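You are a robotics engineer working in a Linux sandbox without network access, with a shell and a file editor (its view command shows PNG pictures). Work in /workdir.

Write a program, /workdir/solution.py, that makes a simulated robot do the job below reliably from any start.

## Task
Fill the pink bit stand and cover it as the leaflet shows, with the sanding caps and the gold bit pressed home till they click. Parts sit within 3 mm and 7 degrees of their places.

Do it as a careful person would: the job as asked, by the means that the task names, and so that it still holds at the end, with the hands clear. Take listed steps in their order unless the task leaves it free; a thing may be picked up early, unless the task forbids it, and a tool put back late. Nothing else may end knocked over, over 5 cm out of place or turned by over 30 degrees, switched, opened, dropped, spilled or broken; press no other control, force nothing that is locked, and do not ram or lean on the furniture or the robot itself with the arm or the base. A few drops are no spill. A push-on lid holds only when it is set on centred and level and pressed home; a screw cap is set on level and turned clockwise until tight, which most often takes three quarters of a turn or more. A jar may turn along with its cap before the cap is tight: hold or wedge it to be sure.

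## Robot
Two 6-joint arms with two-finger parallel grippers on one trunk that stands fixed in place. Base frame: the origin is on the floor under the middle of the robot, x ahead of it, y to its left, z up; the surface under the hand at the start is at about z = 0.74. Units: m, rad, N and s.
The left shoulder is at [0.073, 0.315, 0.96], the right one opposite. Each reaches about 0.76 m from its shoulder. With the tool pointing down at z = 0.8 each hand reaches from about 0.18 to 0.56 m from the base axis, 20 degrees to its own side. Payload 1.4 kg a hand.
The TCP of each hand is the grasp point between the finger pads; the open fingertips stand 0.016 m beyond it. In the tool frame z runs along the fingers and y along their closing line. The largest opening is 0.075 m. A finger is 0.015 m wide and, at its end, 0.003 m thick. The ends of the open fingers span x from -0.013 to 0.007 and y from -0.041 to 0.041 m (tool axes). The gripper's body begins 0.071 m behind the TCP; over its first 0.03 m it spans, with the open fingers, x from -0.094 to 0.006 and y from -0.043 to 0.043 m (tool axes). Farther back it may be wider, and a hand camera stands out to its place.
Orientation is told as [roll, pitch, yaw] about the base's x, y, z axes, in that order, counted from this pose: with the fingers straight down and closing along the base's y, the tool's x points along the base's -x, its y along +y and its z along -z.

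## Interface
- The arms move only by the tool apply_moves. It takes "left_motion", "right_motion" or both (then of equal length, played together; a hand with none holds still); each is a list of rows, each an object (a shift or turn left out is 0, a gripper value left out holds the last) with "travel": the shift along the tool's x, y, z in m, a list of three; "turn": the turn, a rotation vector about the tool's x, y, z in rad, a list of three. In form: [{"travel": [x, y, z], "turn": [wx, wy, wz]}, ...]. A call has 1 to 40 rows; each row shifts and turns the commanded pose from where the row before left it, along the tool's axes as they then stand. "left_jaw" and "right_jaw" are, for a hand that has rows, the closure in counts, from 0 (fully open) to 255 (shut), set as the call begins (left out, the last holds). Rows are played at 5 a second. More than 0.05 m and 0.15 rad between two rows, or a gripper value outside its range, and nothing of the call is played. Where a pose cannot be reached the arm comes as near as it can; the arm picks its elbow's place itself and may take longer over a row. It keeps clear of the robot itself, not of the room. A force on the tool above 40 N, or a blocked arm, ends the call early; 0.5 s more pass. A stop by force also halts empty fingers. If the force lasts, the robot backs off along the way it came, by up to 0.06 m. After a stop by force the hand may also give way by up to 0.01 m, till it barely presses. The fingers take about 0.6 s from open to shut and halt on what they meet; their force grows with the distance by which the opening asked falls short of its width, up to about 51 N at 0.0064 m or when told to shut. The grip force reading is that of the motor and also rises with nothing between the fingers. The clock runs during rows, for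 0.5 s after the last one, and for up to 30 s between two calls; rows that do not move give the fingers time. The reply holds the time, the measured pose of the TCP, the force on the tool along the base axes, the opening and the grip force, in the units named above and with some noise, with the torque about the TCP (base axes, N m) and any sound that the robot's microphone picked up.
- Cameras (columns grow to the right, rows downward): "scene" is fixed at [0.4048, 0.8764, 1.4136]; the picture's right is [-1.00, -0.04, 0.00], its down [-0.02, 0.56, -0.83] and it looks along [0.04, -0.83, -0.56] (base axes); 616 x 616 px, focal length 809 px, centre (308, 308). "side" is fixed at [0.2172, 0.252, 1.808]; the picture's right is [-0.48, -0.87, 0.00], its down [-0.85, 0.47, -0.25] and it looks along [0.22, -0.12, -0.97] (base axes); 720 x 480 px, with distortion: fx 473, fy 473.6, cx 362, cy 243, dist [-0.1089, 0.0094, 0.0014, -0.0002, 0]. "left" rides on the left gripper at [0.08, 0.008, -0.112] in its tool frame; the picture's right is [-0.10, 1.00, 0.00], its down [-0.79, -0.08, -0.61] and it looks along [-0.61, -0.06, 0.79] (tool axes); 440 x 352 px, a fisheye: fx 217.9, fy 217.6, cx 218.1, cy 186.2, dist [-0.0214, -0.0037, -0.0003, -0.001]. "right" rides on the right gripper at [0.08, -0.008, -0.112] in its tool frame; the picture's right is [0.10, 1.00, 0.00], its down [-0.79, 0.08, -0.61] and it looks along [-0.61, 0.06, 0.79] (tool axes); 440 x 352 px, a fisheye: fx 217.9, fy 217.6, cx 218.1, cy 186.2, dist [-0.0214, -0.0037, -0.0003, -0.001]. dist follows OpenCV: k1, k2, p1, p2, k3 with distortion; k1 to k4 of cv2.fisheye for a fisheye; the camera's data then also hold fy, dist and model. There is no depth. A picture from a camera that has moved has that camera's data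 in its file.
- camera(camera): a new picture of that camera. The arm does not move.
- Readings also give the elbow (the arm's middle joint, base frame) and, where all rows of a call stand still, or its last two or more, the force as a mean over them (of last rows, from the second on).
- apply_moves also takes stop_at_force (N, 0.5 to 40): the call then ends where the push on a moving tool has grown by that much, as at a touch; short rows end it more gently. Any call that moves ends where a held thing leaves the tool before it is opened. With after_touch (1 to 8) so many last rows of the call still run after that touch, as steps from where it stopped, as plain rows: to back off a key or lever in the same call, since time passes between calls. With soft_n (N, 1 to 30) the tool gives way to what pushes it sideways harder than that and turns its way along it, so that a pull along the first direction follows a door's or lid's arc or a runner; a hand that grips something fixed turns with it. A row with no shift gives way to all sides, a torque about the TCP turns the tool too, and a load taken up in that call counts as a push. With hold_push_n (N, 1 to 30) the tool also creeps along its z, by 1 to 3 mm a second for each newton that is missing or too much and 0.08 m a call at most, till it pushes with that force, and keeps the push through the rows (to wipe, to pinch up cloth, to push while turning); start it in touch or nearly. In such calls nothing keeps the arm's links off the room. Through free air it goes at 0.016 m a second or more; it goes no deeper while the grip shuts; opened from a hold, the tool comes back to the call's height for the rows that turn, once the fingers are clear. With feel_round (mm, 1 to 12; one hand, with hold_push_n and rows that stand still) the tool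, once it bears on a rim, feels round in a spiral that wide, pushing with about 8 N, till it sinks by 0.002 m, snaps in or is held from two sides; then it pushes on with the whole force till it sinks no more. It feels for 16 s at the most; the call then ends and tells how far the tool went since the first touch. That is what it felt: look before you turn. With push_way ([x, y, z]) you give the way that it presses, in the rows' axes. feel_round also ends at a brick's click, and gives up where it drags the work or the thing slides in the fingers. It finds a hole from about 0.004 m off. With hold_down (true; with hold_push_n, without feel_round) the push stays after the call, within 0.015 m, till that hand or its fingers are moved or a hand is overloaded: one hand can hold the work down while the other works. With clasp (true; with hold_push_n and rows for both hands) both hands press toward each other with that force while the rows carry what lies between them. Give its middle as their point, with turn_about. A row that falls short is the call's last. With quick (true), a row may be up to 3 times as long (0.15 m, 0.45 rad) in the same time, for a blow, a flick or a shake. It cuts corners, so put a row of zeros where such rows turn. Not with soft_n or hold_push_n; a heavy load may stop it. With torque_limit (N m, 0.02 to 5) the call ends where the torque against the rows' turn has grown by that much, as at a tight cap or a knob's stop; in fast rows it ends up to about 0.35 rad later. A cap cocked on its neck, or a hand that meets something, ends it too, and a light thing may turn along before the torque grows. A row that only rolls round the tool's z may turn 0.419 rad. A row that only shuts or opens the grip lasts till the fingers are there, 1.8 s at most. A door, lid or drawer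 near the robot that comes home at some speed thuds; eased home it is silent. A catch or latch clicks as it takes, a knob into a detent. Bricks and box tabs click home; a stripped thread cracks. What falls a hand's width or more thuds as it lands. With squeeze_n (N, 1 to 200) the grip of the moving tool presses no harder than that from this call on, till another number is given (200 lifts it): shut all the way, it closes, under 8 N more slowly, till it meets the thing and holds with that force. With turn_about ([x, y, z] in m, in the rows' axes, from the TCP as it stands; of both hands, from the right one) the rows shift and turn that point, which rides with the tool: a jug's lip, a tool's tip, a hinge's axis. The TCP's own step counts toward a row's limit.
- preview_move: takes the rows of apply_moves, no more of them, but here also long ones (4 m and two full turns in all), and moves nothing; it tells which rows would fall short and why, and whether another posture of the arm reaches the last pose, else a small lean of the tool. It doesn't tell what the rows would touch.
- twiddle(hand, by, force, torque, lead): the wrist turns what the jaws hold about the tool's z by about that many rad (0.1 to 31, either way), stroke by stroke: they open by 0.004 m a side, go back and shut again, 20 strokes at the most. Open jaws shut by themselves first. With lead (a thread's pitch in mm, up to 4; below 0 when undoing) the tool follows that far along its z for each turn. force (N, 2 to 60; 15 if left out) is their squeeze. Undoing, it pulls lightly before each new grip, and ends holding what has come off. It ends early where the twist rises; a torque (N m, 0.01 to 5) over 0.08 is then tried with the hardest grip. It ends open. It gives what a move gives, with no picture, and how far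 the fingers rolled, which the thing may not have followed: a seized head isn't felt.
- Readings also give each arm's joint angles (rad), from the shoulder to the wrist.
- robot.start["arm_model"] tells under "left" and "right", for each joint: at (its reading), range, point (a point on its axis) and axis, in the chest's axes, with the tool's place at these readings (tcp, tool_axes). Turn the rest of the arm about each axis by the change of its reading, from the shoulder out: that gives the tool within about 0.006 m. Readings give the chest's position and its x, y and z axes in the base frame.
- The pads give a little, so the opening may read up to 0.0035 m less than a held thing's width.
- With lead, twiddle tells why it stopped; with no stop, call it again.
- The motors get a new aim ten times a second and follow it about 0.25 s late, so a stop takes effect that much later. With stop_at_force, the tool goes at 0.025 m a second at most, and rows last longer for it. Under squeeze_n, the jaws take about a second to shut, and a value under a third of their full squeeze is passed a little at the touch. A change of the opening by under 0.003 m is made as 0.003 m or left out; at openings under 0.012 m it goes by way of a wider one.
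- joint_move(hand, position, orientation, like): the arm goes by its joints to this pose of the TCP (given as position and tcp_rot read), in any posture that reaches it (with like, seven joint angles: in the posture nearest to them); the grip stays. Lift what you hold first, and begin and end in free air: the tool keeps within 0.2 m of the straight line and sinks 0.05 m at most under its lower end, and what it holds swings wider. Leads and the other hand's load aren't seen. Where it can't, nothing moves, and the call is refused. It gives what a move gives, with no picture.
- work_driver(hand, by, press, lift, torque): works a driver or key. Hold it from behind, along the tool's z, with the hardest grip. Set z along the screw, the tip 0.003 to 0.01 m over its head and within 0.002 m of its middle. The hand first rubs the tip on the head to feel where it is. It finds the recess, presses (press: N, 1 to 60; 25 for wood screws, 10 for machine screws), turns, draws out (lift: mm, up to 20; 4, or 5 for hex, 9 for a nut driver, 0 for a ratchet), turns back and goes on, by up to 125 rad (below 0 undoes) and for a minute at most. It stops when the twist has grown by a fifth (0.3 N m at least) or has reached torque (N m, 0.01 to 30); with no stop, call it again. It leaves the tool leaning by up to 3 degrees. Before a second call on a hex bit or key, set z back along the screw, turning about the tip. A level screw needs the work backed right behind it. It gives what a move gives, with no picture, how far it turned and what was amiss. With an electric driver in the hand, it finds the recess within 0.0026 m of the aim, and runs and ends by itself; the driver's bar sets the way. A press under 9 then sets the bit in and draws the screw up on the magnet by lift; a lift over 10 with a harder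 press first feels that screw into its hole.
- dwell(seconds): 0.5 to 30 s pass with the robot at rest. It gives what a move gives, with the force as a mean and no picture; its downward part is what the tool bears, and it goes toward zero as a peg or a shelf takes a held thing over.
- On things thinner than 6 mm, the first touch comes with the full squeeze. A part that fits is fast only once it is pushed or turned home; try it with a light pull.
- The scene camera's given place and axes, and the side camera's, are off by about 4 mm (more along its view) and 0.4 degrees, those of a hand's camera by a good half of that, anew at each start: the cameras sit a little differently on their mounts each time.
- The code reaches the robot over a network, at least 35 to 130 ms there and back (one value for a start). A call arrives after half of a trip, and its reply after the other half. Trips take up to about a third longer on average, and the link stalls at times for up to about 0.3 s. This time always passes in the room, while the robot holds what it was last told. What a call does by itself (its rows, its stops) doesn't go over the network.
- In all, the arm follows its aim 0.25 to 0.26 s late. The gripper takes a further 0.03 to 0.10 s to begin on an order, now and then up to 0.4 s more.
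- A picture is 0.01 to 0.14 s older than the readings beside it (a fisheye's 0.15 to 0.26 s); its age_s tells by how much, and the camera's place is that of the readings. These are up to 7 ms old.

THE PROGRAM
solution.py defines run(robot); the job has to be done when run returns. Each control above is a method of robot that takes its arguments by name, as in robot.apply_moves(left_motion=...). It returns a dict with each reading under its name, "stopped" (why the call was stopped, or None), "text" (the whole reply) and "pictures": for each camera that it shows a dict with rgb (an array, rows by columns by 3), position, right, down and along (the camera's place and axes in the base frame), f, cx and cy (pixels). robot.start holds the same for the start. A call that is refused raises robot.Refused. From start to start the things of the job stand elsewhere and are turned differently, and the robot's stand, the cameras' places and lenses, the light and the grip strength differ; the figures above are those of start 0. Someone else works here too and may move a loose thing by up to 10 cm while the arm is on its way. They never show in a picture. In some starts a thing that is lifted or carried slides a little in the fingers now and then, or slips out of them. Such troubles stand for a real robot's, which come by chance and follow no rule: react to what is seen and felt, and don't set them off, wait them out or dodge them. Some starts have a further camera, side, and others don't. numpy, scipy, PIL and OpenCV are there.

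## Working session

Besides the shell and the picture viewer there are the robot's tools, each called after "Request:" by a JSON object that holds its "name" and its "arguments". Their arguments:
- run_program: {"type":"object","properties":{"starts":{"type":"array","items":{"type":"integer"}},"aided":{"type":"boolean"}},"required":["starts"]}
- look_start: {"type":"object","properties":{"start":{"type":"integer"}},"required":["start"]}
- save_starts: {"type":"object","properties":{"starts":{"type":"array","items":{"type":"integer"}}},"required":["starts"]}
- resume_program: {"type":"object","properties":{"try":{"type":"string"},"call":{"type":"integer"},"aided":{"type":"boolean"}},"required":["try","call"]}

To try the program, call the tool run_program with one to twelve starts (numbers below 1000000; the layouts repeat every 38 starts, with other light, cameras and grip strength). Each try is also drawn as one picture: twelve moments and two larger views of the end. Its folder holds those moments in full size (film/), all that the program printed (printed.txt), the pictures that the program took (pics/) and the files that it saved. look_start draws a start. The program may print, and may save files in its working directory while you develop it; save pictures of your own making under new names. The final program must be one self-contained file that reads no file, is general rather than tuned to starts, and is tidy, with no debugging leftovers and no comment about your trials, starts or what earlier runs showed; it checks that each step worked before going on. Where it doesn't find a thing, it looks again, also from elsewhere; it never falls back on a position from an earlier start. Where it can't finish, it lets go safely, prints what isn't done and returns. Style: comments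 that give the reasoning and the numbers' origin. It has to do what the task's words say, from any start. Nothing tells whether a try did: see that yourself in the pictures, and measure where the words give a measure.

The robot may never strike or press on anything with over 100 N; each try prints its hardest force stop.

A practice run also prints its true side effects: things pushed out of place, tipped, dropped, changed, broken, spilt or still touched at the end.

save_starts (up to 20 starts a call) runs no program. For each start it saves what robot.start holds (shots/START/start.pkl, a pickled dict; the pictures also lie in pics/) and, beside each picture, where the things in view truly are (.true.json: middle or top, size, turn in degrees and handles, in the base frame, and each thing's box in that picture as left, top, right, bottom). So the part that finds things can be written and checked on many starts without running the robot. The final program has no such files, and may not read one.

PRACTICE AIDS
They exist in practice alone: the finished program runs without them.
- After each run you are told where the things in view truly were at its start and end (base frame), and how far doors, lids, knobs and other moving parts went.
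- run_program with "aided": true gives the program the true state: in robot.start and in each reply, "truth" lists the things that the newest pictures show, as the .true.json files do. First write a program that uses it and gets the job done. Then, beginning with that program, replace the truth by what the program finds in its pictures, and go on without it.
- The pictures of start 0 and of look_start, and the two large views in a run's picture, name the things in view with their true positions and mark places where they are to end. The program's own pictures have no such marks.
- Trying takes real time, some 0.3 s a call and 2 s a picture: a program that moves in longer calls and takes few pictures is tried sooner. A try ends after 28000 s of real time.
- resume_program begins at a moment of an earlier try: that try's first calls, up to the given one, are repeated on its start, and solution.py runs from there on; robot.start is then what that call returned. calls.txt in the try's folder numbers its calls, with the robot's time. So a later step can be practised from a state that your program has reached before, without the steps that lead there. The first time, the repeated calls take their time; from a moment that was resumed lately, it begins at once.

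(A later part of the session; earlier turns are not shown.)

```bash
cd /workdir; cat src/f_rig.py src/g_parts.py
```

```text
from e_room import *


# ---------------------------------------------------------------- moving and looking

class Setback(Exception):
    """A step did not work; the job takes stock and tries again."""


NO_LOAD = np.zeros((0, 4))
# Out at the side, where a hand is in nobody's way.
PARKED = {hand: placed(tool_axes(side * 10 * DEG, 20 * DEG), np.array([0.25, side * 0.44, 0.96]))
          for hand, side in (("left", 1), ("right", -1))}
TRAVEL_ROOM = 0.02                 # the tool cuts corners by about this much at full speed


def hand_clouds(pose, opening):
    """A hand as convex pieces: each finger in two (its flare is hollow), then the boxes."""
    points = hand_points(opening)
    fingers, boxes = points[:-27 * len(HAND_BOXES)], points[-27 * len(HAND_BOXES):]
    pieces = [fingers[(side * fingers[:, 1] > 0) & part]
              for side in (-1, 1) for part in (fingers[:, 2] > -0.034, fingers[:, 2] < -0.03)]
    return [carry(pose, p) for p in pieces + np.split(boxes, len(HAND_BOXES))]


def ball_cloud(balls):
    corners = unit(np.array(np.meshgrid(*[(-1, 0, 1)] * 3)).reshape(3, -1).T)
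    return (balls[:, None, :3] + balls[:, None, 3:] * corners).reshape(-1, 3)


class Rig:
    """Both arms. Poses are true ones, in the world's frame; only the rows go by the motors' readings."""

    def __init__(self, robot):
        self.robot, self.reply = robot, robot.start
        self.tracker = Tracker()
        self.arms = self.tracker.arms
        self.aim = {hand: reading_pose(self.reply, hand) for hand in HANDS}     # what is commanded
        self.q = {hand: self.arms[hand].read_angles(self.aim[hand]) for hand in HANDS}
        self.gain = {hand: np.ones(3) for hand in HANDS}
        for hand in HANDS:
            self.arms[hand].mount = inverse(self.aim[hand]) @ View(hand, robot.start["pictures"][hand]).told
        self.tracker.apply(0)

    def pose(self, hand):
        return self.arms[hand].pose(self.q[hand])

    def opening(self, hand):
        return max(round(self.reply[hand + "_opening"], 4), 1e-4)

    def play(self, hand, postures, hold=1, jaw=None, **options):
        """Command the postures, one to a row, and stay at the last one for some more rows."""
        poses = list(self.arms[hand].read_pose(np.array(postures))) if len(postures) else []
        poses += (poses or [self.aim[hand]])[-1:] * hold
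        if jaw is not None:
            options[hand + "_jaw"] = int(round(255 * (1 - min(jaw / WIDE_OPEN, 1))))
        for first in range(0, len(poses), 40):
            chain = [self.aim[hand]] + poses[first:first + 40]
            steps = [twist(inverse(a) @ b) for a, b in zip(chain, chain[1:])]
            rows = [{"travel": s[:3].tolist(), "turn": s[3:].tolist()} for s in steps]
            try:
                self.reply = self.robot.apply_moves(**{hand + "_motion": rows}, **options)
            except self.robot.Refused as refusal:
                raise Setback(f"a move was refused: {refusal}")
            self.aim[hand] = chain[-1]
            for h in HANDS:
                q = self.arms[h].read_angles(reading_pose(self.reply, h))
                self.tracker.joints_turned(h, q - self.q[h])
                self.q[h] = q
            trouble = self.reply["stopped"] or ("out of reach" in self.reply["text"] and "out of reach")
            if trouble:                      # the robot then goes on from where it is
                self.aim[hand] = reading_pose(self.reply, hand)
                raise Setback(f"the {hand} arm stopped: {trouble}")

    def heard(self, sound):
        return any(line.startswith("heard") and sound in line for line in self.reply["text"].splitlines())

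    def jaws(self, hand, opening, **options):
        self.play(hand, [], hold=3, jaw=opening, **options)

    def follow(self, hand, path, pace=0.04, **options):
        """Play a finely drawn path, slowly at both ends. What the command is ahead of the arm (its
        sag and friction) is kept, so that the tool does not jump at the start."""
        arm = self.arms[hand]
        path = path + arm.read_angles(self.aim[hand]) - self.q[hand]
        poses = arm.read_pose(path)
        # A row may hold 0.05 m and 0.15 rad, so a radian counts as a third of a metre.
        way = np.cumsum([0] + [max(d, a / 3) for d, a in map(gap, poses, poses[1:])])
        marks = [0]
        while marks[-1] < way[-1] or len(marks) < 2:
            marks.append(marks[-1] + min(pace, 0.01 + 0.8 * marks[-1], 0.005 + 0.6 * (way[-1] - marks[-1])))
        self.play(hand, np.stack([np.interp(marks[1:], way, joint) for joint in path.T], 1), **options)

    def straight(self, hand, start, goal):
        """Postures along the straight line between two poses."""
        d, a = gap(start, goal)
        steps = np.linspace(0, 1, int(max(d / 0.01, a / 0.05)) + 2)
        return self.arms[hand].angles(np.array([blend(start, goal, t) for t in steps]))

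    def line(self, hand, goal, pace=0.02, **options):
        """Go straight to a place. The tool keeps its own orientation, which the soft wrist gives it."""
        path = self.straight(hand, self.pose(hand), frame(self.pose(hand)[:3, :3], goal))
        if leeway(path).min() < 0:
            raise Setback("a straight move is out of reach")
        self.follow(hand, path, pace, **options)

    def settle(self, hand, goal, origin=np.zeros(3), within=0.7 * MM, tries=4):
        """Correct until a point of the tool is at the goal; returns what is still missing. Friction
        leaves some 0.6 mm at random after each move, so a full correction would only chase that."""
        for left in range(tries, -1, -1):
            miss = goal - carry(self.pose(hand), origin)
            if norm(miss) < within or not left:
                return miss
            step = 0.8 * miss * min(1, 0.012 / norm(miss))
            self.play(hand, [self.arms[hand].read_angles(shifted(self.aim[hand], step))], hold=0)

    def room_for(self, hand, postures, room, opening, load=NO_LOAD):
        """Least distance of the hand and its load (balls in the tool's frame) from anything."""
        poses = self.arms[hand].pose(postures)
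        other = arm_balls(self.arms[OTHER[hand]], self.q[OTHER[hand]])
        least = [room.clearance(poses, opening), height_of_hand(poses, opening),
                 ball_gap(arm_balls(self.arms[hand], postures), other)]
        if len(load):
            centres = carry_all(poses, load[:, :3])
            least.append((np.minimum(room.distance(centres), centres[..., 2] - TABLE) - load[:, 3]).min(1))
        return np.min(least, 0)

    def travel(self, hand, goal, room, load=NO_LOAD, jaw=None):
        """Go to a pose by the joints: directly if that is clear, else over the top or by the side."""
        arm, start = self.arms[hand], self.pose(hand)
        opening = round(max(self.opening(hand), jaw or 0), 3)
        routes = []
        for via in ([], [arm.angles(PARKED[hand])]):
            for lift in (0, 0.03, 0.06, 0.1, 0.15):
                up, down = (self.straight(hand, M, shifted(M, UP * max(min(lift, 0.98 - M[2, 3]), 0)))
                            for M in (start, goal))
                up, down = (leg[:max(np.cumprod(leeway(leg) > 0.02).sum(), 1)] for leg in (up, down))
                corners = [up[-1], *via, down[-1]]
                legs = [np.linspace(a, b, int(np.abs(b - a).max() / 0.04) + 2) for a, b in zip(corners, corners[1:])]
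                path = np.concatenate([up, *legs, down[::-1]])
                clear = self.room_for(hand, path, room, opening, load)
                way = np.r_[0, np.cumsum(norm(np.diff(arm.pose(path)[:, :3, 3], axis=0)))]
                wanted = np.minimum(np.minimum(clear[0] + way / 4, clear[-1] + (way[-1] - way) / 4), TRAVEL_ROOM)
                routes.append(((clear - wanted).min() - 0.02 * len(via), path))
                if (clear - wanted).min() > -2 * MM:
                    return self.follow(hand, path, jaw=jaw, hold=2)
        short, path = max(routes, key=lambda route: route[0])
        if short < -0.8 * TRAVEL_ROOM:
            raise Setback("no clear way for the " + hand + " hand")
        self.follow(hand, path, pace=0.02, jaw=jaw, hold=2)

    def viewpoints(self, hand, target, room, distances):
        """Clear poses from which a hand's camera sees a point above its fingers: (poses, sight lines)."""
        arm = self.arms[hand]
        azimuth, tilt, distance = (a.ravel() for a in np.meshgrid(
            bearing(hand, target) + np.arange(-120, 121, 15) * DEG, np.arange(-35, 61, 12) * DEG, distances))
        # The nearer the point, the higher in the picture it has to be for the fingers to pass over it.
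        rise = np.interp(distance, (0.13, 0.2), (36 * DEG, 22 * DEG))
        sight = np.stack([0 * rise, -np.sin(rise), np.cos(rise)], 1) * distance[:, None] @ arm.true_mount[:3, :3].T
        turns = tool_axes(azimuth, tilt)
        sight = np.einsum("nij,nj->ni", turns[:, :3, :3], sight)
        poses = placed(turns, target - sight, arm.true_mount[:3, 3])
        q = arm.angles(poses)
        good = (leeway(q) > 0.12) & (poses[:, 0, 3] > 0.2)
        good[good] = self.room_for(hand, q[good], room, round(self.opening(hand), 3)) > 0.022
        return poses[good], sight[good]

    def look(self, hand, marks=("tray", "stand"), covers=()):
        """Take a picture and learn from it. covers are clouds of things that hide the landmarks."""
        view = View(hand, self.robot.camera(camera=hand)["pictures"][hand])
        tracker, q, other = self.tracker, self.q[hand], OTHER[hand]
        view.pose = tracker.camera(hand, q)
        if self.opening(hand) > WIDE_OPEN - MM:
            tracker.see_fingers(view, hand, q)
            view.pose = tracker.camera(hand, q)
        view = view.without(hand_clouds(self.pose(hand), self.opening(hand))[:6], 1)
        links = arm_balls(self.arms[other], self.q[other])[:6]
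        rough = view.without(hand_clouds(self.pose(other), self.opening(other)) + [ball_cloud(links)], 4)
        self.gain[hand] = rough.balance(self.gain[hand])
        view.rgb = rough.rgb
        rough = rough.without(covers, 2)
        view.marks = [name for name in marks if tracker.follow(rough, hand, q, name)]
        view.pose = tracker.camera(hand, q)
        return view.without(hand_clouds(self.pose(other), self.opening(other)) + [ball_cloud(links)], 2)
from f_rig import *


# ---------------------------------------------------------------- colours
# Medians from balanced pictures. The first six are what the parts are seen against.

PALETTE = {"wood": (161, 131, 99), "shaded wood": (84, 65, 46), "tray": (72, 77, 80), "shaded tray": (38, 40, 40),
           "stand": (118, 85, 90), "shaded stand": (112, 68, 76), "orange": (171, 82, 29), "blue": (34, 61, 121), "green": (44, 103, 53),
           "yellow": (165, 136, 40), "pink": (158, 89, 109), "white": (171, 160, 154), "purple": (63, 40, 78),
           "red": (124, 38, 36), "gold": (89, 63, 24), "mandrel": (34, 31, 33), "cap": (97, 62, 47)}
COLOURS = list(PALETTE)
BACKGROUNDS = 6


def hue_and_light(rgb):
    """Two log ratios, which shading leaves alone, and the log brightness. The 8 tames dark noise."""
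    r, g, b = np.moveaxis(np.log(np.asarray(rgb, np.float32) + 8), -1, 0)
    return r - g + 1j * (b - g), np.log(np.mean(rgb, -1, dtype=np.float32) + 8)


def colour_chances(rgb, behind):
    """For each pixel the chance of each colour of the palette; the rest is for none of them. The
    tray's and the stand's colours count only where behind says that these may show, and shade is
    far likelier on a wall."""
    hue, light = (a[..., None] for a in hue_and_light(rgb))
    centre, level = hue_and_light(list(PALETTE.values()))
    off = (hue - centre) * np.conj(centre) / np.abs(centre)
    # Noise is some 2 grey levels; gloss and blur mostly make a colour paler, not different.
    sideways = 0.025 + 2 * np.exp(-light) + 0.05 * np.abs(centre)
    paler = sideways + 0.12 * np.abs(centre)
    misfit = (off.real / paler) ** 2 + (off.imag / sideways) ** 2 + ((light - level) / 0.42) ** 2
    likely = (1 + misfit / 8) ** -6 / (sideways * paler)
    for colour in ("tray", "stand"):
        likely[..., COLOURS.index(colour)] *= behind[colour]
        likely[..., COLOURS.index("shaded " + colour)] *= behind[colour] * (1 + 5 * behind["wall"])
    return likely / (likely.sum(-1, keepdims=True) + 0.5)


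# ---------------------------------------------------------------- the small parts

SHANK, SHANK_RADIUS = 25 * MM, 1.2 * MM
OUTLINE_POINTS, OUTLINE_STEPS = 24, 46


def outlines(profile):
    """A head's silhouette at each angle between its axis and the sight line, as complex numbers (real
    part toward the top): evenly spaced points and their outward normals."""
    table = []
    for slant in np.linspace(0, np.pi / 2, OUTLINE_STEPS):
        ring = circle(32)[:, :2] * (np.cos(slant), 1)
        points = np.concatenate([ring * r + (z * np.sin(slant), 0) for z, r in profile])
        hull = cv2.convexHull(points.astype(np.float32))[:, 0] @ np.array([1, 1j])
        hull = np.r_[hull, hull[:1]]
        way = np.r_[0, np.cumsum(np.abs(np.diff(hull)))]
        at = np.arange(OUTLINE_POINTS) * way[-1] / OUTLINE_POINTS
        before, here, after = (np.interp((at + d) % way[-1], way, hull) for d in (-0.7 * MM, 0, 0.7 * MM))
        table.append((here, -1j * (after - before) / np.abs(after - before)))
    return np.array(table, np.complex64)


class Part:
    """A bit or a cap. Its place is that of its head's middle, and its axis runs from foot to top."""

    def __init__(self, name, profile):
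        self.name, self.colour = name, name.split()[-1]
        self.is_cap = self.colour == "cap"
        self.profile = np.array(profile) * MM          # rows of height over the foot, and radius
        self.length, self.radius = self.profile.max(0)
        self.middle = (self.profile[0, 0] + self.length) / 2
        self.waist = (self.profile[0, 0] + self.profile[1, 0]) / 2 + 3 * MM * self.is_cap      # where it is best held
        self.outlines = outlines(self.profile - (self.middle, 0))
        # Balls along the axis that fill it: offsets from the middle, and radii.
        z = np.linspace(self.profile[0, 0] + 0.6 * self.radius, self.length - 0.7 * self.radius, 4)
        shank = [] if self.is_cap else [(s, SHANK_RADIUS) for s in np.arange(SHANK_RADIUS, SHANK, 4 * MM)]
        self.beads = np.r_[np.c_[z, np.interp(z, *self.profile.T)], np.reshape(shank, (-1, 2))] - (self.middle, 0)
        # Points on it with which it may rest on something, from the middle.
        rings = [np.c_[r * np.array([(1, 0), (0, 1), (-1, 0), (0, -1)]), [z] * 4] for z, r in self.profile]
        self.skin = np.concatenate(rings + [[(0, 0, z)] for z, _ in shank]) - UP * self.middle
        # Its radius at every millimetre of its height, for the pads. A mandrel has a steel collar.
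        self.heights = np.arange(0.5 * MM, self.length, MM)
        self.radii = np.interp(self.heights, *self.profile.T, left=SHANK_RADIUS)
        if self.colour == "mandrel":
            self.radii[(self.heights > SHANK) & (self.heights < self.profile[0, 0])] = self.radius + 1.2 * MM
        self.centre = self.axis = None

    def point(self, height):
        return self.centre + (height - self.middle) * self.axis

    def frame(self):
        """A frame at its foot, with z along it and y level."""
        level = unit(cross(UP, self.axis) + 1e-9 * EY)
        return frame(np.stack([cross(level, self.axis), level, self.axis], 1), self.point(0))

    def put(self, M):
        self.centre, self.axis = carry(M, UP * self.middle), M[:3, 2]

    def come_to_rest(self, boxes):
        """Take out a small error in height: it stands or lies on the table, a box or a hole's floor."""
        skin = carry(self.frame(), self.skin + UP * self.middle)
        floor = np.full(len(skin), TABLE)
        for box in boxes:
            top = box.corners()[:, 2].max()
            over = box.distance(skin * (1, 1, 0) + UP * (top - 3 * MM)) < -1.5 * MM
            floor[over] = np.maximum(floor[over], top - HOLE_DEPTH * (skin[over, 2].min(initial=1) < top - 7 * MM))
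        gap = (skin[:, 2] - floor).min()
        if abs(gap) < 2.5 * MM:
            self.centre = self.centre - gap * UP

    def balls(self, M=None):
        M = self.frame() if M is None else M
        return np.c_[carry(M, (self.beads[:, :1] + self.middle) * UP), self.beads[:, 1]]


def make_parts():
    """Profiles in mm, measured from close pictures. The order is the leaflet's."""
    drum = [(25, 6), (42, 6)]
    bullet = [(25, 6), (34, 6), (40, 4.7), (44, 2.9), (47, 0.8)]
    dome = [(25, 6), (37, 6), (40.3, 4.6), (42, 2)]
    profiles = {"orange": drum, "blue": bullet, "green": dome, "yellow": drum, "pink": bullet, "white": dome,
                "small mandrel": [(27.5, 3.3), (36, 3.3), (39, 1.8)],
                "medium mandrel": [(27.5, 4.7), (39.5, 4.7), (43, 2.6)],
                "large mandrel": [(27.5, 6.2), (44, 6.2), (48, 3.5)],
                "small cap": [(0, 4.8), (13, 4.8), (14.6, 3.3)],
                "medium cap": [(0, 6.3), (16.7, 6.3), (19, 4.2)],
                "large cap": [(0, 7.8), (21, 7.8), (24, 5.3)],
                "purple": [(29, 6), (43, 6)],
                "red": [(24.5, 6.5), (34.5, 6.5), (38.7, 5.2), (41, 2.5)],
                "gold": [(25, 3.3), (38, 3.3), (40, 2)]}
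    return {name: Part(name, profile) for name, profile in profiles.items()}


def backdrop(boxes, eye, points):
    """For an image of points: how far along the sight lines the nearest box is met (1 = at the
    point), and where the tray, the stand and an upright wall of theirs may show."""
    depth = np.full(points.shape[:2], 9, np.float32)
    behind = {colour: np.zeros(depth.shape, np.uint8) for colour in ("tray", "stand")}
    wall = np.zeros(depth.shape, np.uint8)
    for box in boxes:
        entry = box.entry(eye, points)
        nearer = entry < depth
        depth[nearer] = entry[nearer]
        wall[nearer] = box.local(eye + depth[nearer, None] * (points[nearer] - eye))[:, 2] < box.high[2] - 0.2 * MM
        if box.colour:
            behind[box.colour] |= cv2.dilate(np.uint8(entry < np.inf), np.ones((7, 7), np.uint8))
    behind["wall"] = cv2.dilate(wall, np.ones((3, 3), np.uint8))
    return depth, behind


def colour_peaks(views, boxes, colour, low, high, count):
    """The places between two corners at which the views agree on a small patch of a colour."""
    step = 2.5 * MM
    cells = np.stack(np.meshgrid(*(np.arange(a, b, step, np.float32) for a, b in zip(low, high)), indexing="ij"), -1)
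    votes, weight = np.zeros((2,) + cells.shape[:3], np.float32)
    for view in views:
        if "colours" not in view.shared:
            pixels = view.eye + view.rays(np.stack(np.indices(view.free.shape)[::-1], -1))
            depth, behind = backdrop(boxes, view.eye, pixels)
            chances = colour_chances(cv2.GaussianBlur(view.rgb, (0, 0), 0.7), behind)
            seen = np.where(chances.max(-1) > 0.4, chances.argmax(-1), -1)
            view.shared["colours"] = np.dstack([seen, depth]).astype(np.float32)
        if view.shared.get("region") != (*low, *high):
            uv, distance = view.project(cells), norm(cells - view.eye)
            seen, depth = np.moveaxis(view.read(uv, view.shared["colours"], cv2.INTER_NEAREST), -1, 0)
            w = (distance < depth) * view.shows(uv) * np.minimum(0.2 / distance, 1.2) ** 2
            view.shared.update(region=(*low, *high), cells=(seen.astype(np.int8), w.astype(np.float32)))
        seen, w = view.shared["cells"]
        weight += w
        votes += w * (seen == COLOURS.index(colour))
    share = votes / (weight + 0.5)
    # A head stands out from what is round it; a wall of the same colour does not.
    score = ndimage.gaussian_filter(share, 0.9) - ndimage.gaussian_filter(share, (4, 4, 0))
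    top = np.argwhere((score == ndimage.maximum_filter(score, 7)) & (score > 0.1))
    top = top[np.argsort(-score[tuple(top.T)])][:count]
    return [(score[tuple(i)], cells[tuple(i)].astype(float)) for i in top]


class Patches:
    """What some views show round one point, each redrawn as by a plain camera that looks straight at
    it. Places in a patch are complex numbers."""
    HALF, PITCH = 64, 0.7 * MM

    def __init__(self, views, point, colour, boxes, balls, most=6):
        steps = np.arange(-self.HALF, self.HALF + 1) * self.PITCH
        near = slice(self.HALF - 14, self.HALF + 15)
        self.boxes = [box for box in boxes if box.distance(point) < 0.08]
        self.balls = balls[norm(balls[:, :3] - point) < 0.05]
        found = []
        for view in views:
            if not view.shows(view.project(point + 8 * MM * np.r_[np.eye(3), -np.eye(3)])).any():
                continue
            sight, distance = unit(point - view.eye), norm(point - view.eye)
            axes = np.array([*across(sight), sight])
            plane = point + steps[None, :, None] * axes[0] + steps[:, None, None] * axes[1]
            uv = view.project(plane)
            depth, behind = backdrop(self.boxes, view.eye, plane)
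            depth *= distance * view.shows(uv)
            worth = np.mean(depth[near, near] > distance - 3 * MM) * min(0.17 / distance, 1.2) ** 2
            found.append((worth, view, axes, distance, uv, depth, behind))
        found = [f for f in sorted(found, key=lambda f: -f[0])[:most] if f[0] > 0.02]
        self.views = [f[1] for f in found]
        self.axes = np.reshape([f[2] for f in found], (-1, 3, 3))
        self.eyes = np.reshape([view.eye for view in self.views], (-1, 3))
        distance = np.array([f[3] for f in found])
        self.focal, self.weight = distance / self.PITCH, np.minimum(0.17 / distance, 1.2) ** 2
        self.origin = self.HALF + 1j * (self.HALF + len(steps) * np.arange(len(found)))
        if found:
            rgb = np.concatenate([f[1].read(f[4], how=cv2.INTER_CUBIC) for f in found]).clip(0)
            depth = np.concatenate([f[5] for f in found]).astype(np.float32)
            behind = {name: np.concatenate([f[6][name] for f in found]) for name in behind}
            chances = colour_chances(cv2.GaussianBlur(rgb, (0, 0), 0.6), behind)
            # Another part's colour may lie in front of this one, so it tells less against it.
            own = chances[..., COLOURS.index(colour)]
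            evidence = 1.3 * own - 0.3 - 0.7 * chances[..., :BACKGROUNDS].sum(-1)
            self.head = np.dstack([cv2.GaussianBlur(evidence.astype(np.float32), (0, 0), 0.8), depth])
            self.shank, self.wall = np.dstack([np.log(rgb + 20), depth]), behind["wall"].astype(np.float32)

    def project(self, points):
        """Places and depths of points (..., 3) in all patches (..., patches)."""
        c = np.einsum("vij,...j->...vi", self.axes, points) - np.einsum("vij,vj->vi", self.axes, self.eyes)
        return self.origin + self.focal * (c[..., 0] + 1j * c[..., 1]) / c[..., 2], c[..., 2]

    def read(self, image, places):
        uv = np.ascontiguousarray(places, np.complex64).view(np.float32).reshape(len(places), -1, 2)
        return cv2.remap(image, uv, None, cv2.INTER_LINEAR).reshape(places.shape + (-1,))

    def judge(self, part, centres, axes):
        """For each pose: the head's contrast summed over the views, the shank's (for a cap: its
        mouth's), and how much of the head's outline is in sight."""
        at, depth = self.project(centres)
        run = self.project(centres + MM * axes)[0] - at + 1e-9
        scale = self.focal / depth
        sine, along = np.minimum(np.abs(run) / (MM * scale), 1), scale * run / np.abs(run)
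        table = part.outlines[np.round(np.arcsin(sine) / (np.pi / 2) * (OUTLINE_STEPS - 1)).astype(int)]
        rim, normal = (table[:, :, k] * along[..., None].astype(np.complex64) for k in (0, 1))
        offsets = np.array([-2.2, -0.8, 0.8, 2.2], np.float32) * np.float32(MM)
        got = self.read(self.head, (at[..., None] + rim)[..., None] + normal[..., None] * offsets)
        shows = got[..., 1:3, 1] > depth[..., None, None] - 0.6 * part.radius
        shows = shows[..., 0] & shows[..., 1]
        contrast = (got[..., 0] @ np.array([0.2, 0.3, -0.3, -0.2], np.float32) - 0.3) * shows
        head, visible = contrast.mean(2) @ self.weight, shows.mean(2) @ self.weight

        if part.is_cap:              # the open end has a dark hollow, and the closed one has none
            near = np.where(np.sum(axes[:, None] * (centres[:, None] - self.eyes), -1) > 0, -1, 1)
            end = at + near * part.middle * sine * along
            cosine = np.sqrt(1 - sine * sine)
            spots = 0.5 * part.radius * np.r_[0, np.exp(1j * np.arange(6) * np.pi / 3)]
            spots = end[..., None] + (spots.real * cosine[..., None] + 1j * spots.imag) * along[..., None]
            wall = (at - near * 0.5 * part.radius * cosine * along)[..., None] + 0.5j * part.radius * along[..., None] * [-1, 0, 1]
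            got, body = self.read(self.shank, spots), self.read(self.shank, wall)[..., :3].mean((-1, -2))
            hollow = np.clip((body - np.sort(got[..., :3].mean(-1), -1)[..., 1] - 0.35) / 0.3, -1, 1)
            shows = (got[..., 0, 3] > depth - part.length) * (cosine > 0.4) * (sine > 0.3)
            return head, 0.12 * (-near * hollow * shows) @ self.weight, visible

        # A shank mirrors the room and has no colour of its own: it is a line unlike both its sides.
        # It ends at the foot, which tells it from the long lines that edges and shadows make.
        heights = np.r_[-8, -4, 2:23:4] * MM - part.middle
        place, deep = self.project(centres[:, None] + heights[:, None] * axes[:, None])
        got = self.read(self.shank, place[..., None] + 1j * along[:, None, :, None] * np.array([-2.4, 0, 2.4]) * MM)
        sides = [np.abs(got[..., 1, :3] - got[..., k, :3]) @ np.ones(3, np.float32) / 3 for k in (0, 2)]
        shows = (got[..., 1, 3] > deep - MM) & (got[..., 0, 3] > 0) & (got[..., 2, 3] > 0)
        darker = got[..., 1, 1] < np.minimum(got[..., 0, 1], got[..., 2, 1])
        shows &= ~(darker & (self.read(self.wall, place)[..., 0] > 0.5))       # a low wall is a dark line, too
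        shows &= np.abs(heights)[:, None] * sine[:, None] > -table[:, None, :, 0].real.min(-1) + 1.5 * MM
        line = (np.tanh(np.minimum(*sides) / 0.2) - np.r_[0, 0, [0.35] * 6][:, None]) * np.r_[-1, -1, [1.3] * 6][:, None]
        return head, ((line * shows).mean(1) * sine) @ self.weight, visible


def unrest(part, centres, axes, boxes, balls):
    """What speaks against poses of a part at rest: it is sunk into the table, a box or another part,
    it floats, or it is neither flat nor upright. An upright bit's shank may be in a hole."""
    level = unit(cross(axes, UP + 1e-6 * EX))
    points = centres[:, None] + part.skin @ np.stack([cross(axes, level), level, axes], 1)
    clear = np.min([points[..., 2] - TABLE] + [box.distance(points) for box in boxes], 0)
    shank = ~part.skin[:, :2].any(1)
    in_hole = (axes[:, 2] > 0.9) & np.any(shank & (clear < -2 * MM), 1)
    gap = np.where(in_hole[:, None] & shank, points[..., 2] - (TABLE + TRAY_TOP - HOLE_DEPTH), clear).min(1)
    lean = np.arccos(np.clip(np.abs(axes[:, 2]), 0, 1))
    askew = np.minimum(np.minimum(lean, np.pi / 2 - lean) / (15 * DEG), 1)
    beads = centres[:, None] + part.beads[:, :1] * axes[:, None]
    overlap = part.beads[:, 1:] + balls[:, 3] - norm(beads[:, :, None] - balls[:, :3])
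    return (np.maximum(-gap - MM, 0) / (20 * MM) + np.clip(overlap.max((1, 2), initial=0) / (25 * MM) - 0.03, 0, 0.2)
            + np.clip((gap - MM) / (60 * MM), 0, 0.08) + 0.03 * askew
            + (axes[:, 2] < -0.8) * (0.02 if part.is_cap else 0.1) - 0.06 * in_hole)


class Fit:
    """The best pose of a part in some patches, found by breeding: the best poses of each round have
    children that differ from them by less and less."""

    def __init__(self, part, patches, centre, axis, shift, turn):
        self.centre, self.axis = centre, axis
        self.score, self.quality, self.line, self.visible, self.merit = -1, 0, 0, 0, 0
        if not patches.views:
            return
        wide, total = turn > 0.5, patches.weight.sum()
        centres, axes = np.array([centre]), np.array([axis])
        rounds = 11 if wide else 7
        for k, (ds, dt) in enumerate(zip(np.geomspace(shift, 0.12 * MM, rounds), np.geomspace(turn, 0.012, rounds))):
            n = (900 if k == 0 else 360) if wide else 200
            parent = np.arange(n) % len(centres)
            size = RANDOM.uniform(0.3, 1.3, (n, 1))
            new = unit(axes[parent] + size * dt * RANDOM.normal(size=(n, 3)))
            if wide and k == 0:
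                new[::2] = unit(new[::2] * (1, 1, 0.05))
            if wide and k < 7:                           # a head alone hardly tells its ends apart
                new[RANDOM.random(n) < 0.3] *= -1
            centres = np.r_[centres, centres[parent] + size * ds * RANDOM.normal(size=(n, 3))]
            axes = np.r_[axes, new]
            head, line, visible = patches.judge(part, centres, axes)
            score = (head + 0.6 * line) / total - unrest(part, centres, axes, patches.boxes, patches.balls)
            best = np.argsort(-score)[:max((40 if wide else 24) - 4 * k, 6)]
            centres, axes = centres[best], axes[best]
        i = best[0]
        self.centre, self.axis, self.score, self.visible = centres[0], axes[0], score[i], visible[i]
        self.quality, self.line = head[i] / (visible[i] + 0.1) + 0.3, line[i] / total
        self.merit = self.score * total / (0.7 * visible[i] + 0.3 * total + 0.05) + 0.3
```

```bash
cd /workdir; cat src/h_plan.py src/i_gauge.py src/j_scene.py; cat devrig.py
```

```text
from g_parts import *


# ---------------------------------------------------------------- planning a grasp
# Each way to do a step gets a risk, a rough chance of trouble, and the least risky is taken.
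# A bit that lies flat can be carried straight to its hole only if it happens to point the right
# way: the hand has to lean back by 35 degrees to take it and forward by 55 to stand it up. Any other
# is first laid out on the bare end of the table, pointing that way.

SPINS = np.arange(0, 360, 10) * DEG
SLANTS = np.arange(-35, 66, 5) * DEG       # those at which a hand can hold a part upright
LET_GO = 6 * MM                            # the jaws open by this much to release a part


class Plan:
    """A hand at a pose, open by so much, round a part of that width whose frame in the tool's is held."""

    def __init__(self, risk=np.inf, hand=None, pose=None, opening=None, held=None, width=None):
        self.risk, self.hand, self.pose, self.opening, self.held, self.width = risk, hand, pose, opening, held, width


def held_frames(slant, skew, height, x, depth):
    """Frames of a part in the tool's. slant is the angle from the fingers' direction to its foot, toward
    the camera, and skew its angle to the pads; the point at that height of its axis is at (x, 0, depth)."""
    M = spin(1, slant + np.pi) @ spin(0, skew)
    M[..., :3, 3] = np.stack(np.broadcast_arrays(x, 0, depth), -1) - np.asarray(height)[..., None] * M[..., :3, 2]
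    return M


def slant_of(held):
    return np.arctan2(-held[..., 0, 2], -held[..., 2, 2])


def nearness(clearance):
    """Risk of passing a thing this closely, when place and motion are each good to a millimetre."""
    return np.where(clearance > 0, 0.25 * np.exp(-np.maximum(clearance, 0) / (1.4 * MM)), 0.25 - clearance / (12 * MM))


def pose_risks(arm, poses, opening, fixed, loose, lifts=(0,)):
    """Risk of having a hand in each pose, and at some heights over it, among things that give way
    and things that do not. What cannot be done at all has a risk over 1, which grows with the fault."""
    opening = np.broadcast_to(opening, len(poses))
    height = height_of_hand(poses, opening)
    risk = 0.15 * nearness(height) + np.maximum(-height, 0) / (3 * MM) + 8 * np.maximum(poses[:, 2, 2] + 0.42, 0)
    hopeful = risk < 3
    risk[~hopeful] += 2
    at = np.flatnonzero(hopeful)
    free = np.min([leeway(arm.angles(poses[at] + frame(np.zeros((3, 3)), UP * h) * (np.arange(4) < 3)[:, None], 1))
                   for h in {lifts[0], lifts[-1]}], 0)
    risk[at] += 0.04 * np.exp(-np.maximum(free, 0) / 0.15) + 10 * np.clip(0.07 - free, 0, 0.2)
    at = at[free > -0.1]
    raised = np.repeat(poses[None, at], len(lifts), 0)
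    raised[..., 2, 3] += np.array(lifts)[:, None]
    hard, soft = (room.clearance(raised.reshape(-1, 4, 4), np.tile(opening[at], len(lifts)), 0.008)
                  .reshape(len(lifts), -1).min(0) for room in (fixed, loose))
    risk[at] += 0.7 * nearness(hard) + np.maximum(-hard, 0) / (4 * MM) + nearness(soft)
    return risk


WAY_DOWN = tuple(np.array([0, 5, 11, 20, 32]) * MM)


def grip_risks(part, slant, skew, height, x, depth):
    """How surely the pads close on a part: (risk, its frame once they have squared it, its width)."""
    by_ends = np.abs(skew) > 55 * DEG
    held = held_frames(slant, np.sign(skew) * by_ends * np.pi / 2, height, x, depth)
    inside = within_pad(carry_all(held, part.heights[:, None] * UP))
    # The pads may meet what lies up to 1.5 mm outside them, and can count on what is as far inside.
    radius = np.where(inside > -1.5 * MM, part.radii, 0).max(1)
    inside = np.where(part.radii > radius[:, None] - 0.4 * MM, inside, -0.01)
    length, deepest = np.clip(inside / (1.5 * MM), 0, 1).sum(1), inside.max(1)
    balls = part.balls(np.eye(4))
    fouled = (balls[:, 3] - finger_distance(carry_all(held, balls[:, :3]), 2 * radius[:, None] + MM)).max(1)
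    by_sides = 0.2 * np.exp(-length / 3) + np.maximum(fouled, 0) / (4 * MM) + 0.03 * (radius < 2 * MM) + 0.22 * skew ** 2
    ends = within_pad(carry_all(held_frames(slant, skew, height, x, depth), np.outer([0, part.length], UP))).min(1)
    deepest = np.where(by_ends, ends, deepest)
    risk = np.where(by_ends, (0.04 if part.is_cap else 0.14) + 0.3 * (np.abs(skew) - np.pi / 2) ** 2, by_sides)
    risk += 0.35 * np.exp(-np.maximum(deepest, 0) / (1.3 * MM)) + np.maximum(-deepest, 0) / (3 * MM)
    held[by_ends, 1, 3] = -held[by_ends, 1, 2] * part.length / 2
    return risk, held, np.where(by_ends, part.length, 2 * radius)


def goal_plan(arm, goal, held, width, fixed, loose, lifts=WAY_DOWN):
    """Poses and risks, for every turn about its axis, of bringing a part in some holds to its goal."""
    poses = goal @ spin(2, SPINS) @ inverse_all(held)[..., None, :, :]
    fixed, loose = fixed.near(goal[:3, 3], 0.3), loose.near(goal[:3, 3], 0.3)
    risks = pose_risks(arm, poses.reshape(-1, 4, 4), width + LET_GO, fixed, loose, lifts)
    return poses, risks.reshape(poses.shape[:-2])


def goal_risks(arm, part, goal, fixed, loose):
    """What each slant risks at the goal. The more a hand leans, the more it slips sideways as it pushes."""
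    held = held_frames(SLANTS, 0 * SLANTS, part.waist + 0 * SLANTS, 0, 0.011)
    return goal_plan(arm, goal, held, 2 * part.radius, fixed, loose, (0, 0.015))[1].min(1) + 0.04 * SLANTS ** 2


def laying_rise(slant):
    """The least angle at which a part held at this slant can be let go over the table."""
    middle = np.where(slant > 0, 100 * DEG, -80 * DEG)
    return np.maximum(np.abs(slant - middle) - 45 * DEG, 0)


def best_grasp(arm, hand, part, onward, fixed, loose, tried=()):
    """The least risky way for a hand to take a part, found by breeding. onward gives what each slant
    risks at the goal; with None the part is only to be laid down elsewhere. tried are poses that failed."""
    M = part.frame()
    fixed, loose = fixed.near(part.centre, 0.22), loose.near(part.centre, 0.22)
    # Genes: slant, skew, height, x, depth, turn about the part's axis, and what the jaws open beyond it.
    low = np.array([-np.pi, -np.pi / 2, 2 * MM, -6 * MM, 3 * MM, -np.pi, 4 * MM])
    high = np.array([np.pi, np.pi / 2, part.length - 2 * MM, 5 * MM, 15.5 * MM, np.pi, 24 * MM])
    if onward is not None:
        low[:3], high[:2] = (SLANTS[0], 0, part.profile[0, 0] + 2 * MM), (SLANTS[-1], 0)
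    genes = RANDOM.uniform(low, high, (5000, 7))
    genes[:, 3:5] = RANDOM.uniform((-1 * MM, 10 * MM), (3 * MM, 14 * MM), (len(genes), 2))
    if onward is None:
        genes[::3, 1] *= 0.2
        genes[1::3, 1:3] = np.c_[np.sign(genes[1::3, 1]) * np.pi / 2, 0 * genes[1::3, 1] + part.length / 2]
    scale = np.array([0.2, 0.2, 3 * MM, 1.5 * MM, 1.5 * MM, 0.2, 4 * MM])
    for k, size in enumerate(np.geomspace(1, 0.1, 9)):
        slant, skew, height, x, depth, turn, extra = genes.T
        poses = M @ spin(2, turn) @ inverse_all(held_frames(slant, skew, height, x, depth))
        if k == 0:                         # most are plainly out of the question
            keep = np.flatnonzero((poses[:, 2, 2] < -0.42) & (height_of_hand(poses, 0.02) > -5 * MM))
            keep = keep[np.argsort(-np.minimum(leeway(arm.angles(poses[keep], 1)), 0.07), kind="stable")[:600]]
            if not len(keep):
                return Plan()
            genes, poses = genes[keep], poses[keep]
            slant, skew, height, x, depth, turn, extra = genes.T
        risk, held, width = grip_risks(part, slant, skew, height, x, depth)
        opening = np.minimum(width + extra, WIDE_OPEN)
        risk += pose_risks(arm, poses, opening, fixed, loose, WAY_DOWN[::2] if k < 5 else WAY_DOWN)
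        if onward is None:
            risk += 0.12 * laying_rise(slant) * (np.abs(skew) < 55 * DEG)
        else:                              # its foot has to stand out, and the head must not swing
            risk += np.interp(slant, SLANTS, onward) + (width < 3 * MM)
            risk += 0.1 * np.clip(1 + within_pad(held[:, :3, 3]) / (4 * MM), 0, 3)
        for pose in tried:
            risk += 0.1 * np.exp(-np.abs(poses - pose)[:, :3].reshape(len(poses), -1).sum(1) / 0.8)
        order = np.argsort(risk)[:max(40 - 6 * k, 5)]
        i = order[0]
        plan = Plan(risk[i], hand, poses[i], opening[i], held[i], width[i])
        children = np.resize(genes[order], (170, 7)) + size * scale * RANDOM.normal(size=(170, 7)) * (RANDOM.random((170, 7)) < 0.6)
        children[:, [0, 5]] = (children[:, [0, 5]] + np.pi) % (2 * np.pi) - np.pi
        genes = np.r_[genes[order], np.clip(children, low, high)]
    return plan


def lying_frames(part, places, headings, rise):
    """Frames of a part with its middle over the places, rising by an angle, just clear of the table."""
    turns = spin(2, headings) @ spin(1, np.pi / 2 - rise)
    middles = places + UP * (0.8 * MM - (part.skin @ turns[0, 2, :3]).min())
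    return placed(np.tile(turns, (len(places), 1, 1)), np.repeat(middles, len(turns), 0), UP * part.middle)


def best_lay(arms, grasp, part, onward, fixed, loose):
    """Where to lay a held part so that a hand can take it leaning back: (plan, the part's frame).
    onward gives, by hand, what that risks at the goal."""
    side = 1 if grasp.hand == "left" else -1
    places = grid([0.27, 0.31, 0.35], side * np.arange(-0.1, 0.46, 0.05), TABLE).reshape(-1, 3)
    headings = np.arange(0, 360, 20) * DEG
    flat = lying_frames(part, places, headings, 0)
    leaning = flat @ spin(2, np.pi) @ inverse(held_frames(55 * DEG, 0, part.waist, 0, 0.0135))
    later = np.min([risk + pose_risks(arms[hand], leaning, 0.025, fixed, loose) for hand, risk in onward.items()], 0)
    # It should lie well apart from all else, so that it is easy to see and may roll a little.
    beads = carry_all(flat, part.balls(np.eye(4))[:, :3])
    later = np.minimum(later, 1) + 0.3 * np.exp(-np.minimum(fixed.distance(beads), loose.distance(beads)).min(1) / 0.025)
    order = np.argsort(later + 0.03 * RANDOM.random(len(later)))[:100]
    best, opening = (Plan(), None), min(grasp.width + LET_GO, WIDE_OPEN)
    for rise in np.array([0, 25, -25, 50, -50]) * DEG:           # let go at an angle, it falls over by itself
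        if 0.12 * abs(rise) + later[order].min() < best[0].risk:
            frames = lying_frames(part, places, headings, rise)[order]
            poses = (frames[:, None] @ spin(2, SPINS) @ inverse(grasp.held)).reshape(-1, 4, 4)
            drop = np.maximum(1.5 * MM - height_of_hand(poses, opening), 0)
            poses[:, 2, 3] += drop
            risks = pose_risks(arms[grasp.hand], poses, opening, fixed, loose) + drop / (80 * MM) + 0.12 * abs(rise)
            risks += np.repeat(later[order], len(SPINS))
            i = risks.argmin()
            if risks[i] < best[0].risk:
                best = Plan(risks[i], grasp.hand, poses[i], opening, grasp.held, grasp.width), frames[i // len(SPINS)]
    return best
from h_plan import *


# ---------------------------------------------------------------- a part in the fingers
# The pads centre a part between them, but where it sits along and across them, and at what slant,
# only a look from the side tells. One hand shows it to the other over the bare end of the table.

GAUGE_POINT = np.array([0.29, 0, 0.92])
# The fingers' side view (mm, x and z in the tool's frame), a mean over many such pictures.
STRAIGHT_SIDE = np.array([(6.5, 8), (6.5, -30)]) * MM
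FLARE_SIDE = np.array([(-14.0, 6), (-16, 4), (-23, -4), (-30, -12), (-37.6, -20)]) * MM


def gauge_poses(arms, hand):
    """Poses of the hand that shows and the hand that looks, whose camera sights along the closing line."""
    side = 1 if hand == "left" else -1
    showing = placed(tool_axes(0, 35 * DEG, -side * 50 * DEG), GAUGE_POINT, (0.008, 0, 0.014))
    eye = GAUGE_POINT + 0.125 * showing[:3, 1] * np.sign(showing[2, 1])
    looking = placed(tool_axes(-side * 30 * DEG, -32 * DEG, side * 35 * DEG), eye, arms[OTHER[hand]].true_mount[:3, 3])
    return showing, looking


def finger_sides(eye, opening):
    """Outline of both fingers from the side: at each height, the outermost of their four edges."""
    edges = []
    for corners, outward in ((STRAIGHT_SIDE, EX), (FLARE_SIDE, -EX)):
        z = np.linspace(corners[0, 1], corners[-1, 1], 21)
        x, y = np.interp(-z, -corners[:, 1], corners[:, 0]), opening / 2 + np.interp(z, FINGER_Z, FINGER_THICK)
        four = np.array([np.stack([x, v + 0 * z, z], 1) for v in (-y, -opening / 2, opening / 2, y)])
        tangent = unit(np.gradient(four[1], axis=0))
        normal = unit(cross(tangent, four[1] - eye))
        normal *= np.sign(normal @ outward)[:, None]
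        outermost = np.sum(unit(four - eye) * normal, -1).argmax(0)
        edges.append(Edges(four[outermost, np.arange(len(z))], tangent, normal, -LIGHT))
    return Edges(*Edges.join(edges).fields()[:4])


def part_sides(part, eye):
    """Outline of a part (in its own frame, as is the eye) that is seen from the side, against wood."""
    sideways = unit(cross(UP, eye))
    nearward = cross(sideways, UP)
    steel = part.heights < part.profile[0, 0]
    weight = np.where(steel[:, None], -LIGHT, unit(np.array(PALETTE[part.colour]) - WOOD))
    slope = np.gradient(part.radii, part.heights)
    even = np.abs(slope) < 0.7
    edges = [Edges(part.heights[:, None] * UP + side * part.radii[:, None] * sideways,
                   unit(UP + side * slope[:, None] * sideways), side * sideways, weight).only(even) for side in (-1, 1)]
    # Of the foot's circle the half shows that lies outermost as the eye sees it.
    c = np.linspace(-0.6, 0.6, 9)[:, None]
    foot = part.radii[0] * (c * sideways - np.sign(eye[2]) * np.sqrt(1 - c * c) * -nearward)
    return Edges.join([Edges(*Edges.join(edges).fields()[:4]), Edges(foot, sideways, -UP, weight[0])])


def gauge(view, tool, opening, part, expected):
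    """The frame of a held part in the tool's frame, from the other hand's picture; None if in doubt."""
    view = view.seen_from(tool)
    fingers = finger_sides(view.eye, opening)
    shift, _ = best_shift(view, fingers, 22)
    middle = fingers.point.mean(0)
    first = view.rays(view.project(middle) + shift) * norm(middle - view.eye) + view.eye - middle
    spread = np.diag([5 * MM, 3 * MM, 5 * MM, 0.012, 0.03, 0.012]) ** 2
    motion, _, agreeing = register(view, fingers, spread, np.r_[first, 0, 0, 0], 5)
    if agreeing < 0.55 * len(fingers.point):
        return None
    view = view.seen_from(motion)
    view = view.without(hand_clouds(np.eye(4), opening)[:4], 2)
    view.shared = {}

    # A part may have swung in the pads, about the middle of its grip, and slid.
    pivot, tries = np.array([0, 0, 0.008]), []
    for swing in np.arange(-42, 43, 3) * DEG:
        M = frame(rot(EY * swing), pivot) @ frame(None, -pivot) @ expected
        local = view.seen_from(M)
        shift, votes = best_shift(local, part_sides(part, local.eye), 14)
        ray = view.rays(view.project(M[:3, 3]) + shift)
        tries.append((votes - 6 * abs(swing), frame(M[:3, :3], view.eye - ray * view.eye[1] / ray[1])))
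    M = max(tries, key=lambda t: t[0])[1]
    local = view.seen_from(M)
    edges = part_sides(part, local.eye)
    in_plane = np.kron(np.eye(2), M[:3, :3].T) * [1.5 * MM, 1e-5, 1.5 * MM, 1e-4, 0.06, 1e-4]
    motion, spread, agreeing = register(local, edges, in_plane @ in_plane.T, reach=5)
    seen = local.shows(local.project(carry(motion, edges.point))).sum()
    return M @ motion, agreeing, seen, view
from i_gauge import *
from scipy.optimize import linear_sum_assignment


# ---------------------------------------------------------------- what is where

LANDMARK_BOXES = {"tray": TRAY_BOXES, "stand": STAND_BOXES + [CUP_BOX], "plate": [PLATE_BOX, HOLDER_BOX],
                  "cover": [COVER_BOX, KNOB_BOX]}
# The leaflet leans back at the table's far side. Until things are found, all the middle is kept off.
FAR_SIDE = Box((0, -0.7, -0.1), (0.3, 0.7, 0.4), None, frame(rot(EY * 25 * DEG), (0.66, 0, TABLE)))
UNSEEN = {"tray": Box((0.3, -0.1, 0), (0.8, 0.6, 0.80)), "stand": Box((0.3, -0.4, 0), (0.8, 0.3, 0.80)),
          "plate": Box((0.45, -0.5, 0), (0.8, -0.05, 0.855)), "cover": Box((0.3, -0.55, 0), (0.8, -0.05, 0.83))}
FAIR_FIT = 0.3                     # true parts score some 0.6 to 1, shadows and prints less


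def best_pose(part, patches, seed, starts):
    """Fit a part from a wide search and from some likely poses; then try it the other way round."""
    tries = [Fit(part, patches, centre, axis, 1.5 * MM, 0.2) for centre, axis in starts]
    if seed is not None:
        tries.append(Fit(part, patches, seed, UP, 3 * MM, 2))
    best = max(tries, key=lambda fit: fit.score)
    flipped = Fit(part, patches, best.centre, -best.axis, 1.5 * MM, 0.25)
    return max(best, flipped, key=lambda fit: fit.score)


def find_parts(views, boxes, parts, low, high, taken, ghosts):
    """Poses for parts of one colour between two corners, as {part: fit}. taken are balls that other
    parts fill; ghosts are places where the fingers found nothing."""
    colour = parts[0].colour
    seeds = [p.centre for p in parts if p.centre is not None]
    peaks = colour_peaks(views, boxes, colour, low, high, 9 if colour == "mandrel" else len(parts) + 2)
    for score, peak in peaks:
        if score > 0.3 * peaks[0][0] and all(norm(peak - seed) > 7 * MM for seed in seeds):
            seeds.append(peak)
    places = []
    for seed in seeds:
        patches, fits = Patches(views, seed, colour, boxes, taken), {}
        for part in sorted(parts, key=lambda p: "medium" not in p.name):
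            # Standing on end is so narrow a niche that a wide search may pass it by.
            starts = [(seed, UP)] + [(f.centre, f.axis) for f in fits.values()][:1]
            starts += [(p.centre, p.axis) for p in parts if p.centre is seed]
            fits[part] = fit = best_pose(part, patches, seed if part.is_cap or not fits else None, starts)
            fit.merit -= 0.12 * sum(norm(fit.centre - ghost) < 8 * MM for ghost in ghosts)
            if fit.merit < FAIR_FIT - 0.12:
                break
        places.append(fits)
    kept = []
    for fits in sorted(places, key=lambda fits: -max(f.merit for f in fits.values())):
        best = max(fits.values(), key=lambda f: f.merit)
        if best.merit > FAIR_FIT and np.all(norm(taken[:, :3] - best.centre) > taken[:, 3] + 2 * MM):
            kept.append(fits)
            taken = np.r_[taken, [np.r_[best.centre, 6 * MM]]]
    merit = np.array([[fits[p].merit if p in fits else 0 for fits in kept] for p in parts]).reshape(len(parts), -1)
    merit[merit < FAIR_FIT - 0.05] = 0
    return {parts[i]: kept[j][parts[i]] for i, j in zip(*linear_sum_assignment(-merit)) if merit[i, j] > 0}
"""dev only: robot wrapper that records truth and views"""
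import sys,pickle,time; sys.path.insert(0,'/workdir/src'); sys.path.insert(0,'/workdir')
from h_plan import *
from sv import key
np.set_printoptions(precision=1,suppress=True,linewidth=170)
class Spy:
    def __init__(s,robot): s.r=robot; s.truth={}; s.Refused=robot.Refused; s.start=robot.start; s.n=0; s.note(robot.start)
    def note(s,r):
        for t in r.get('truth',[]): s.truth[key(t['name'])]=t
        return r
    def camera(s,camera): s.n+=1; return s.note(s.r.camera(camera=camera))
    def apply_moves(s,**k): s.n+=1; return s.note(s.r.apply_moves(**k))
    def dwell(s,**k): s.n+=1; return s.note(s.r.dwell(**k))
def slim(v,rig):
    w=copy.copy(v); w.rgb=None; w.gain=rig.gain[v.camera].copy(); w.shared={}; w.poses={h:rig.pose(h) for h in HANDS}; w.openings={h:rig.opening(h) for h in HANDS}; w.bodies={n:rig.tracker.body(n) for n in rig.tracker.anchor}; return w
LOG=open('log.txt','a')
def log(*a): print(*a,file=LOG,flush=True)
```

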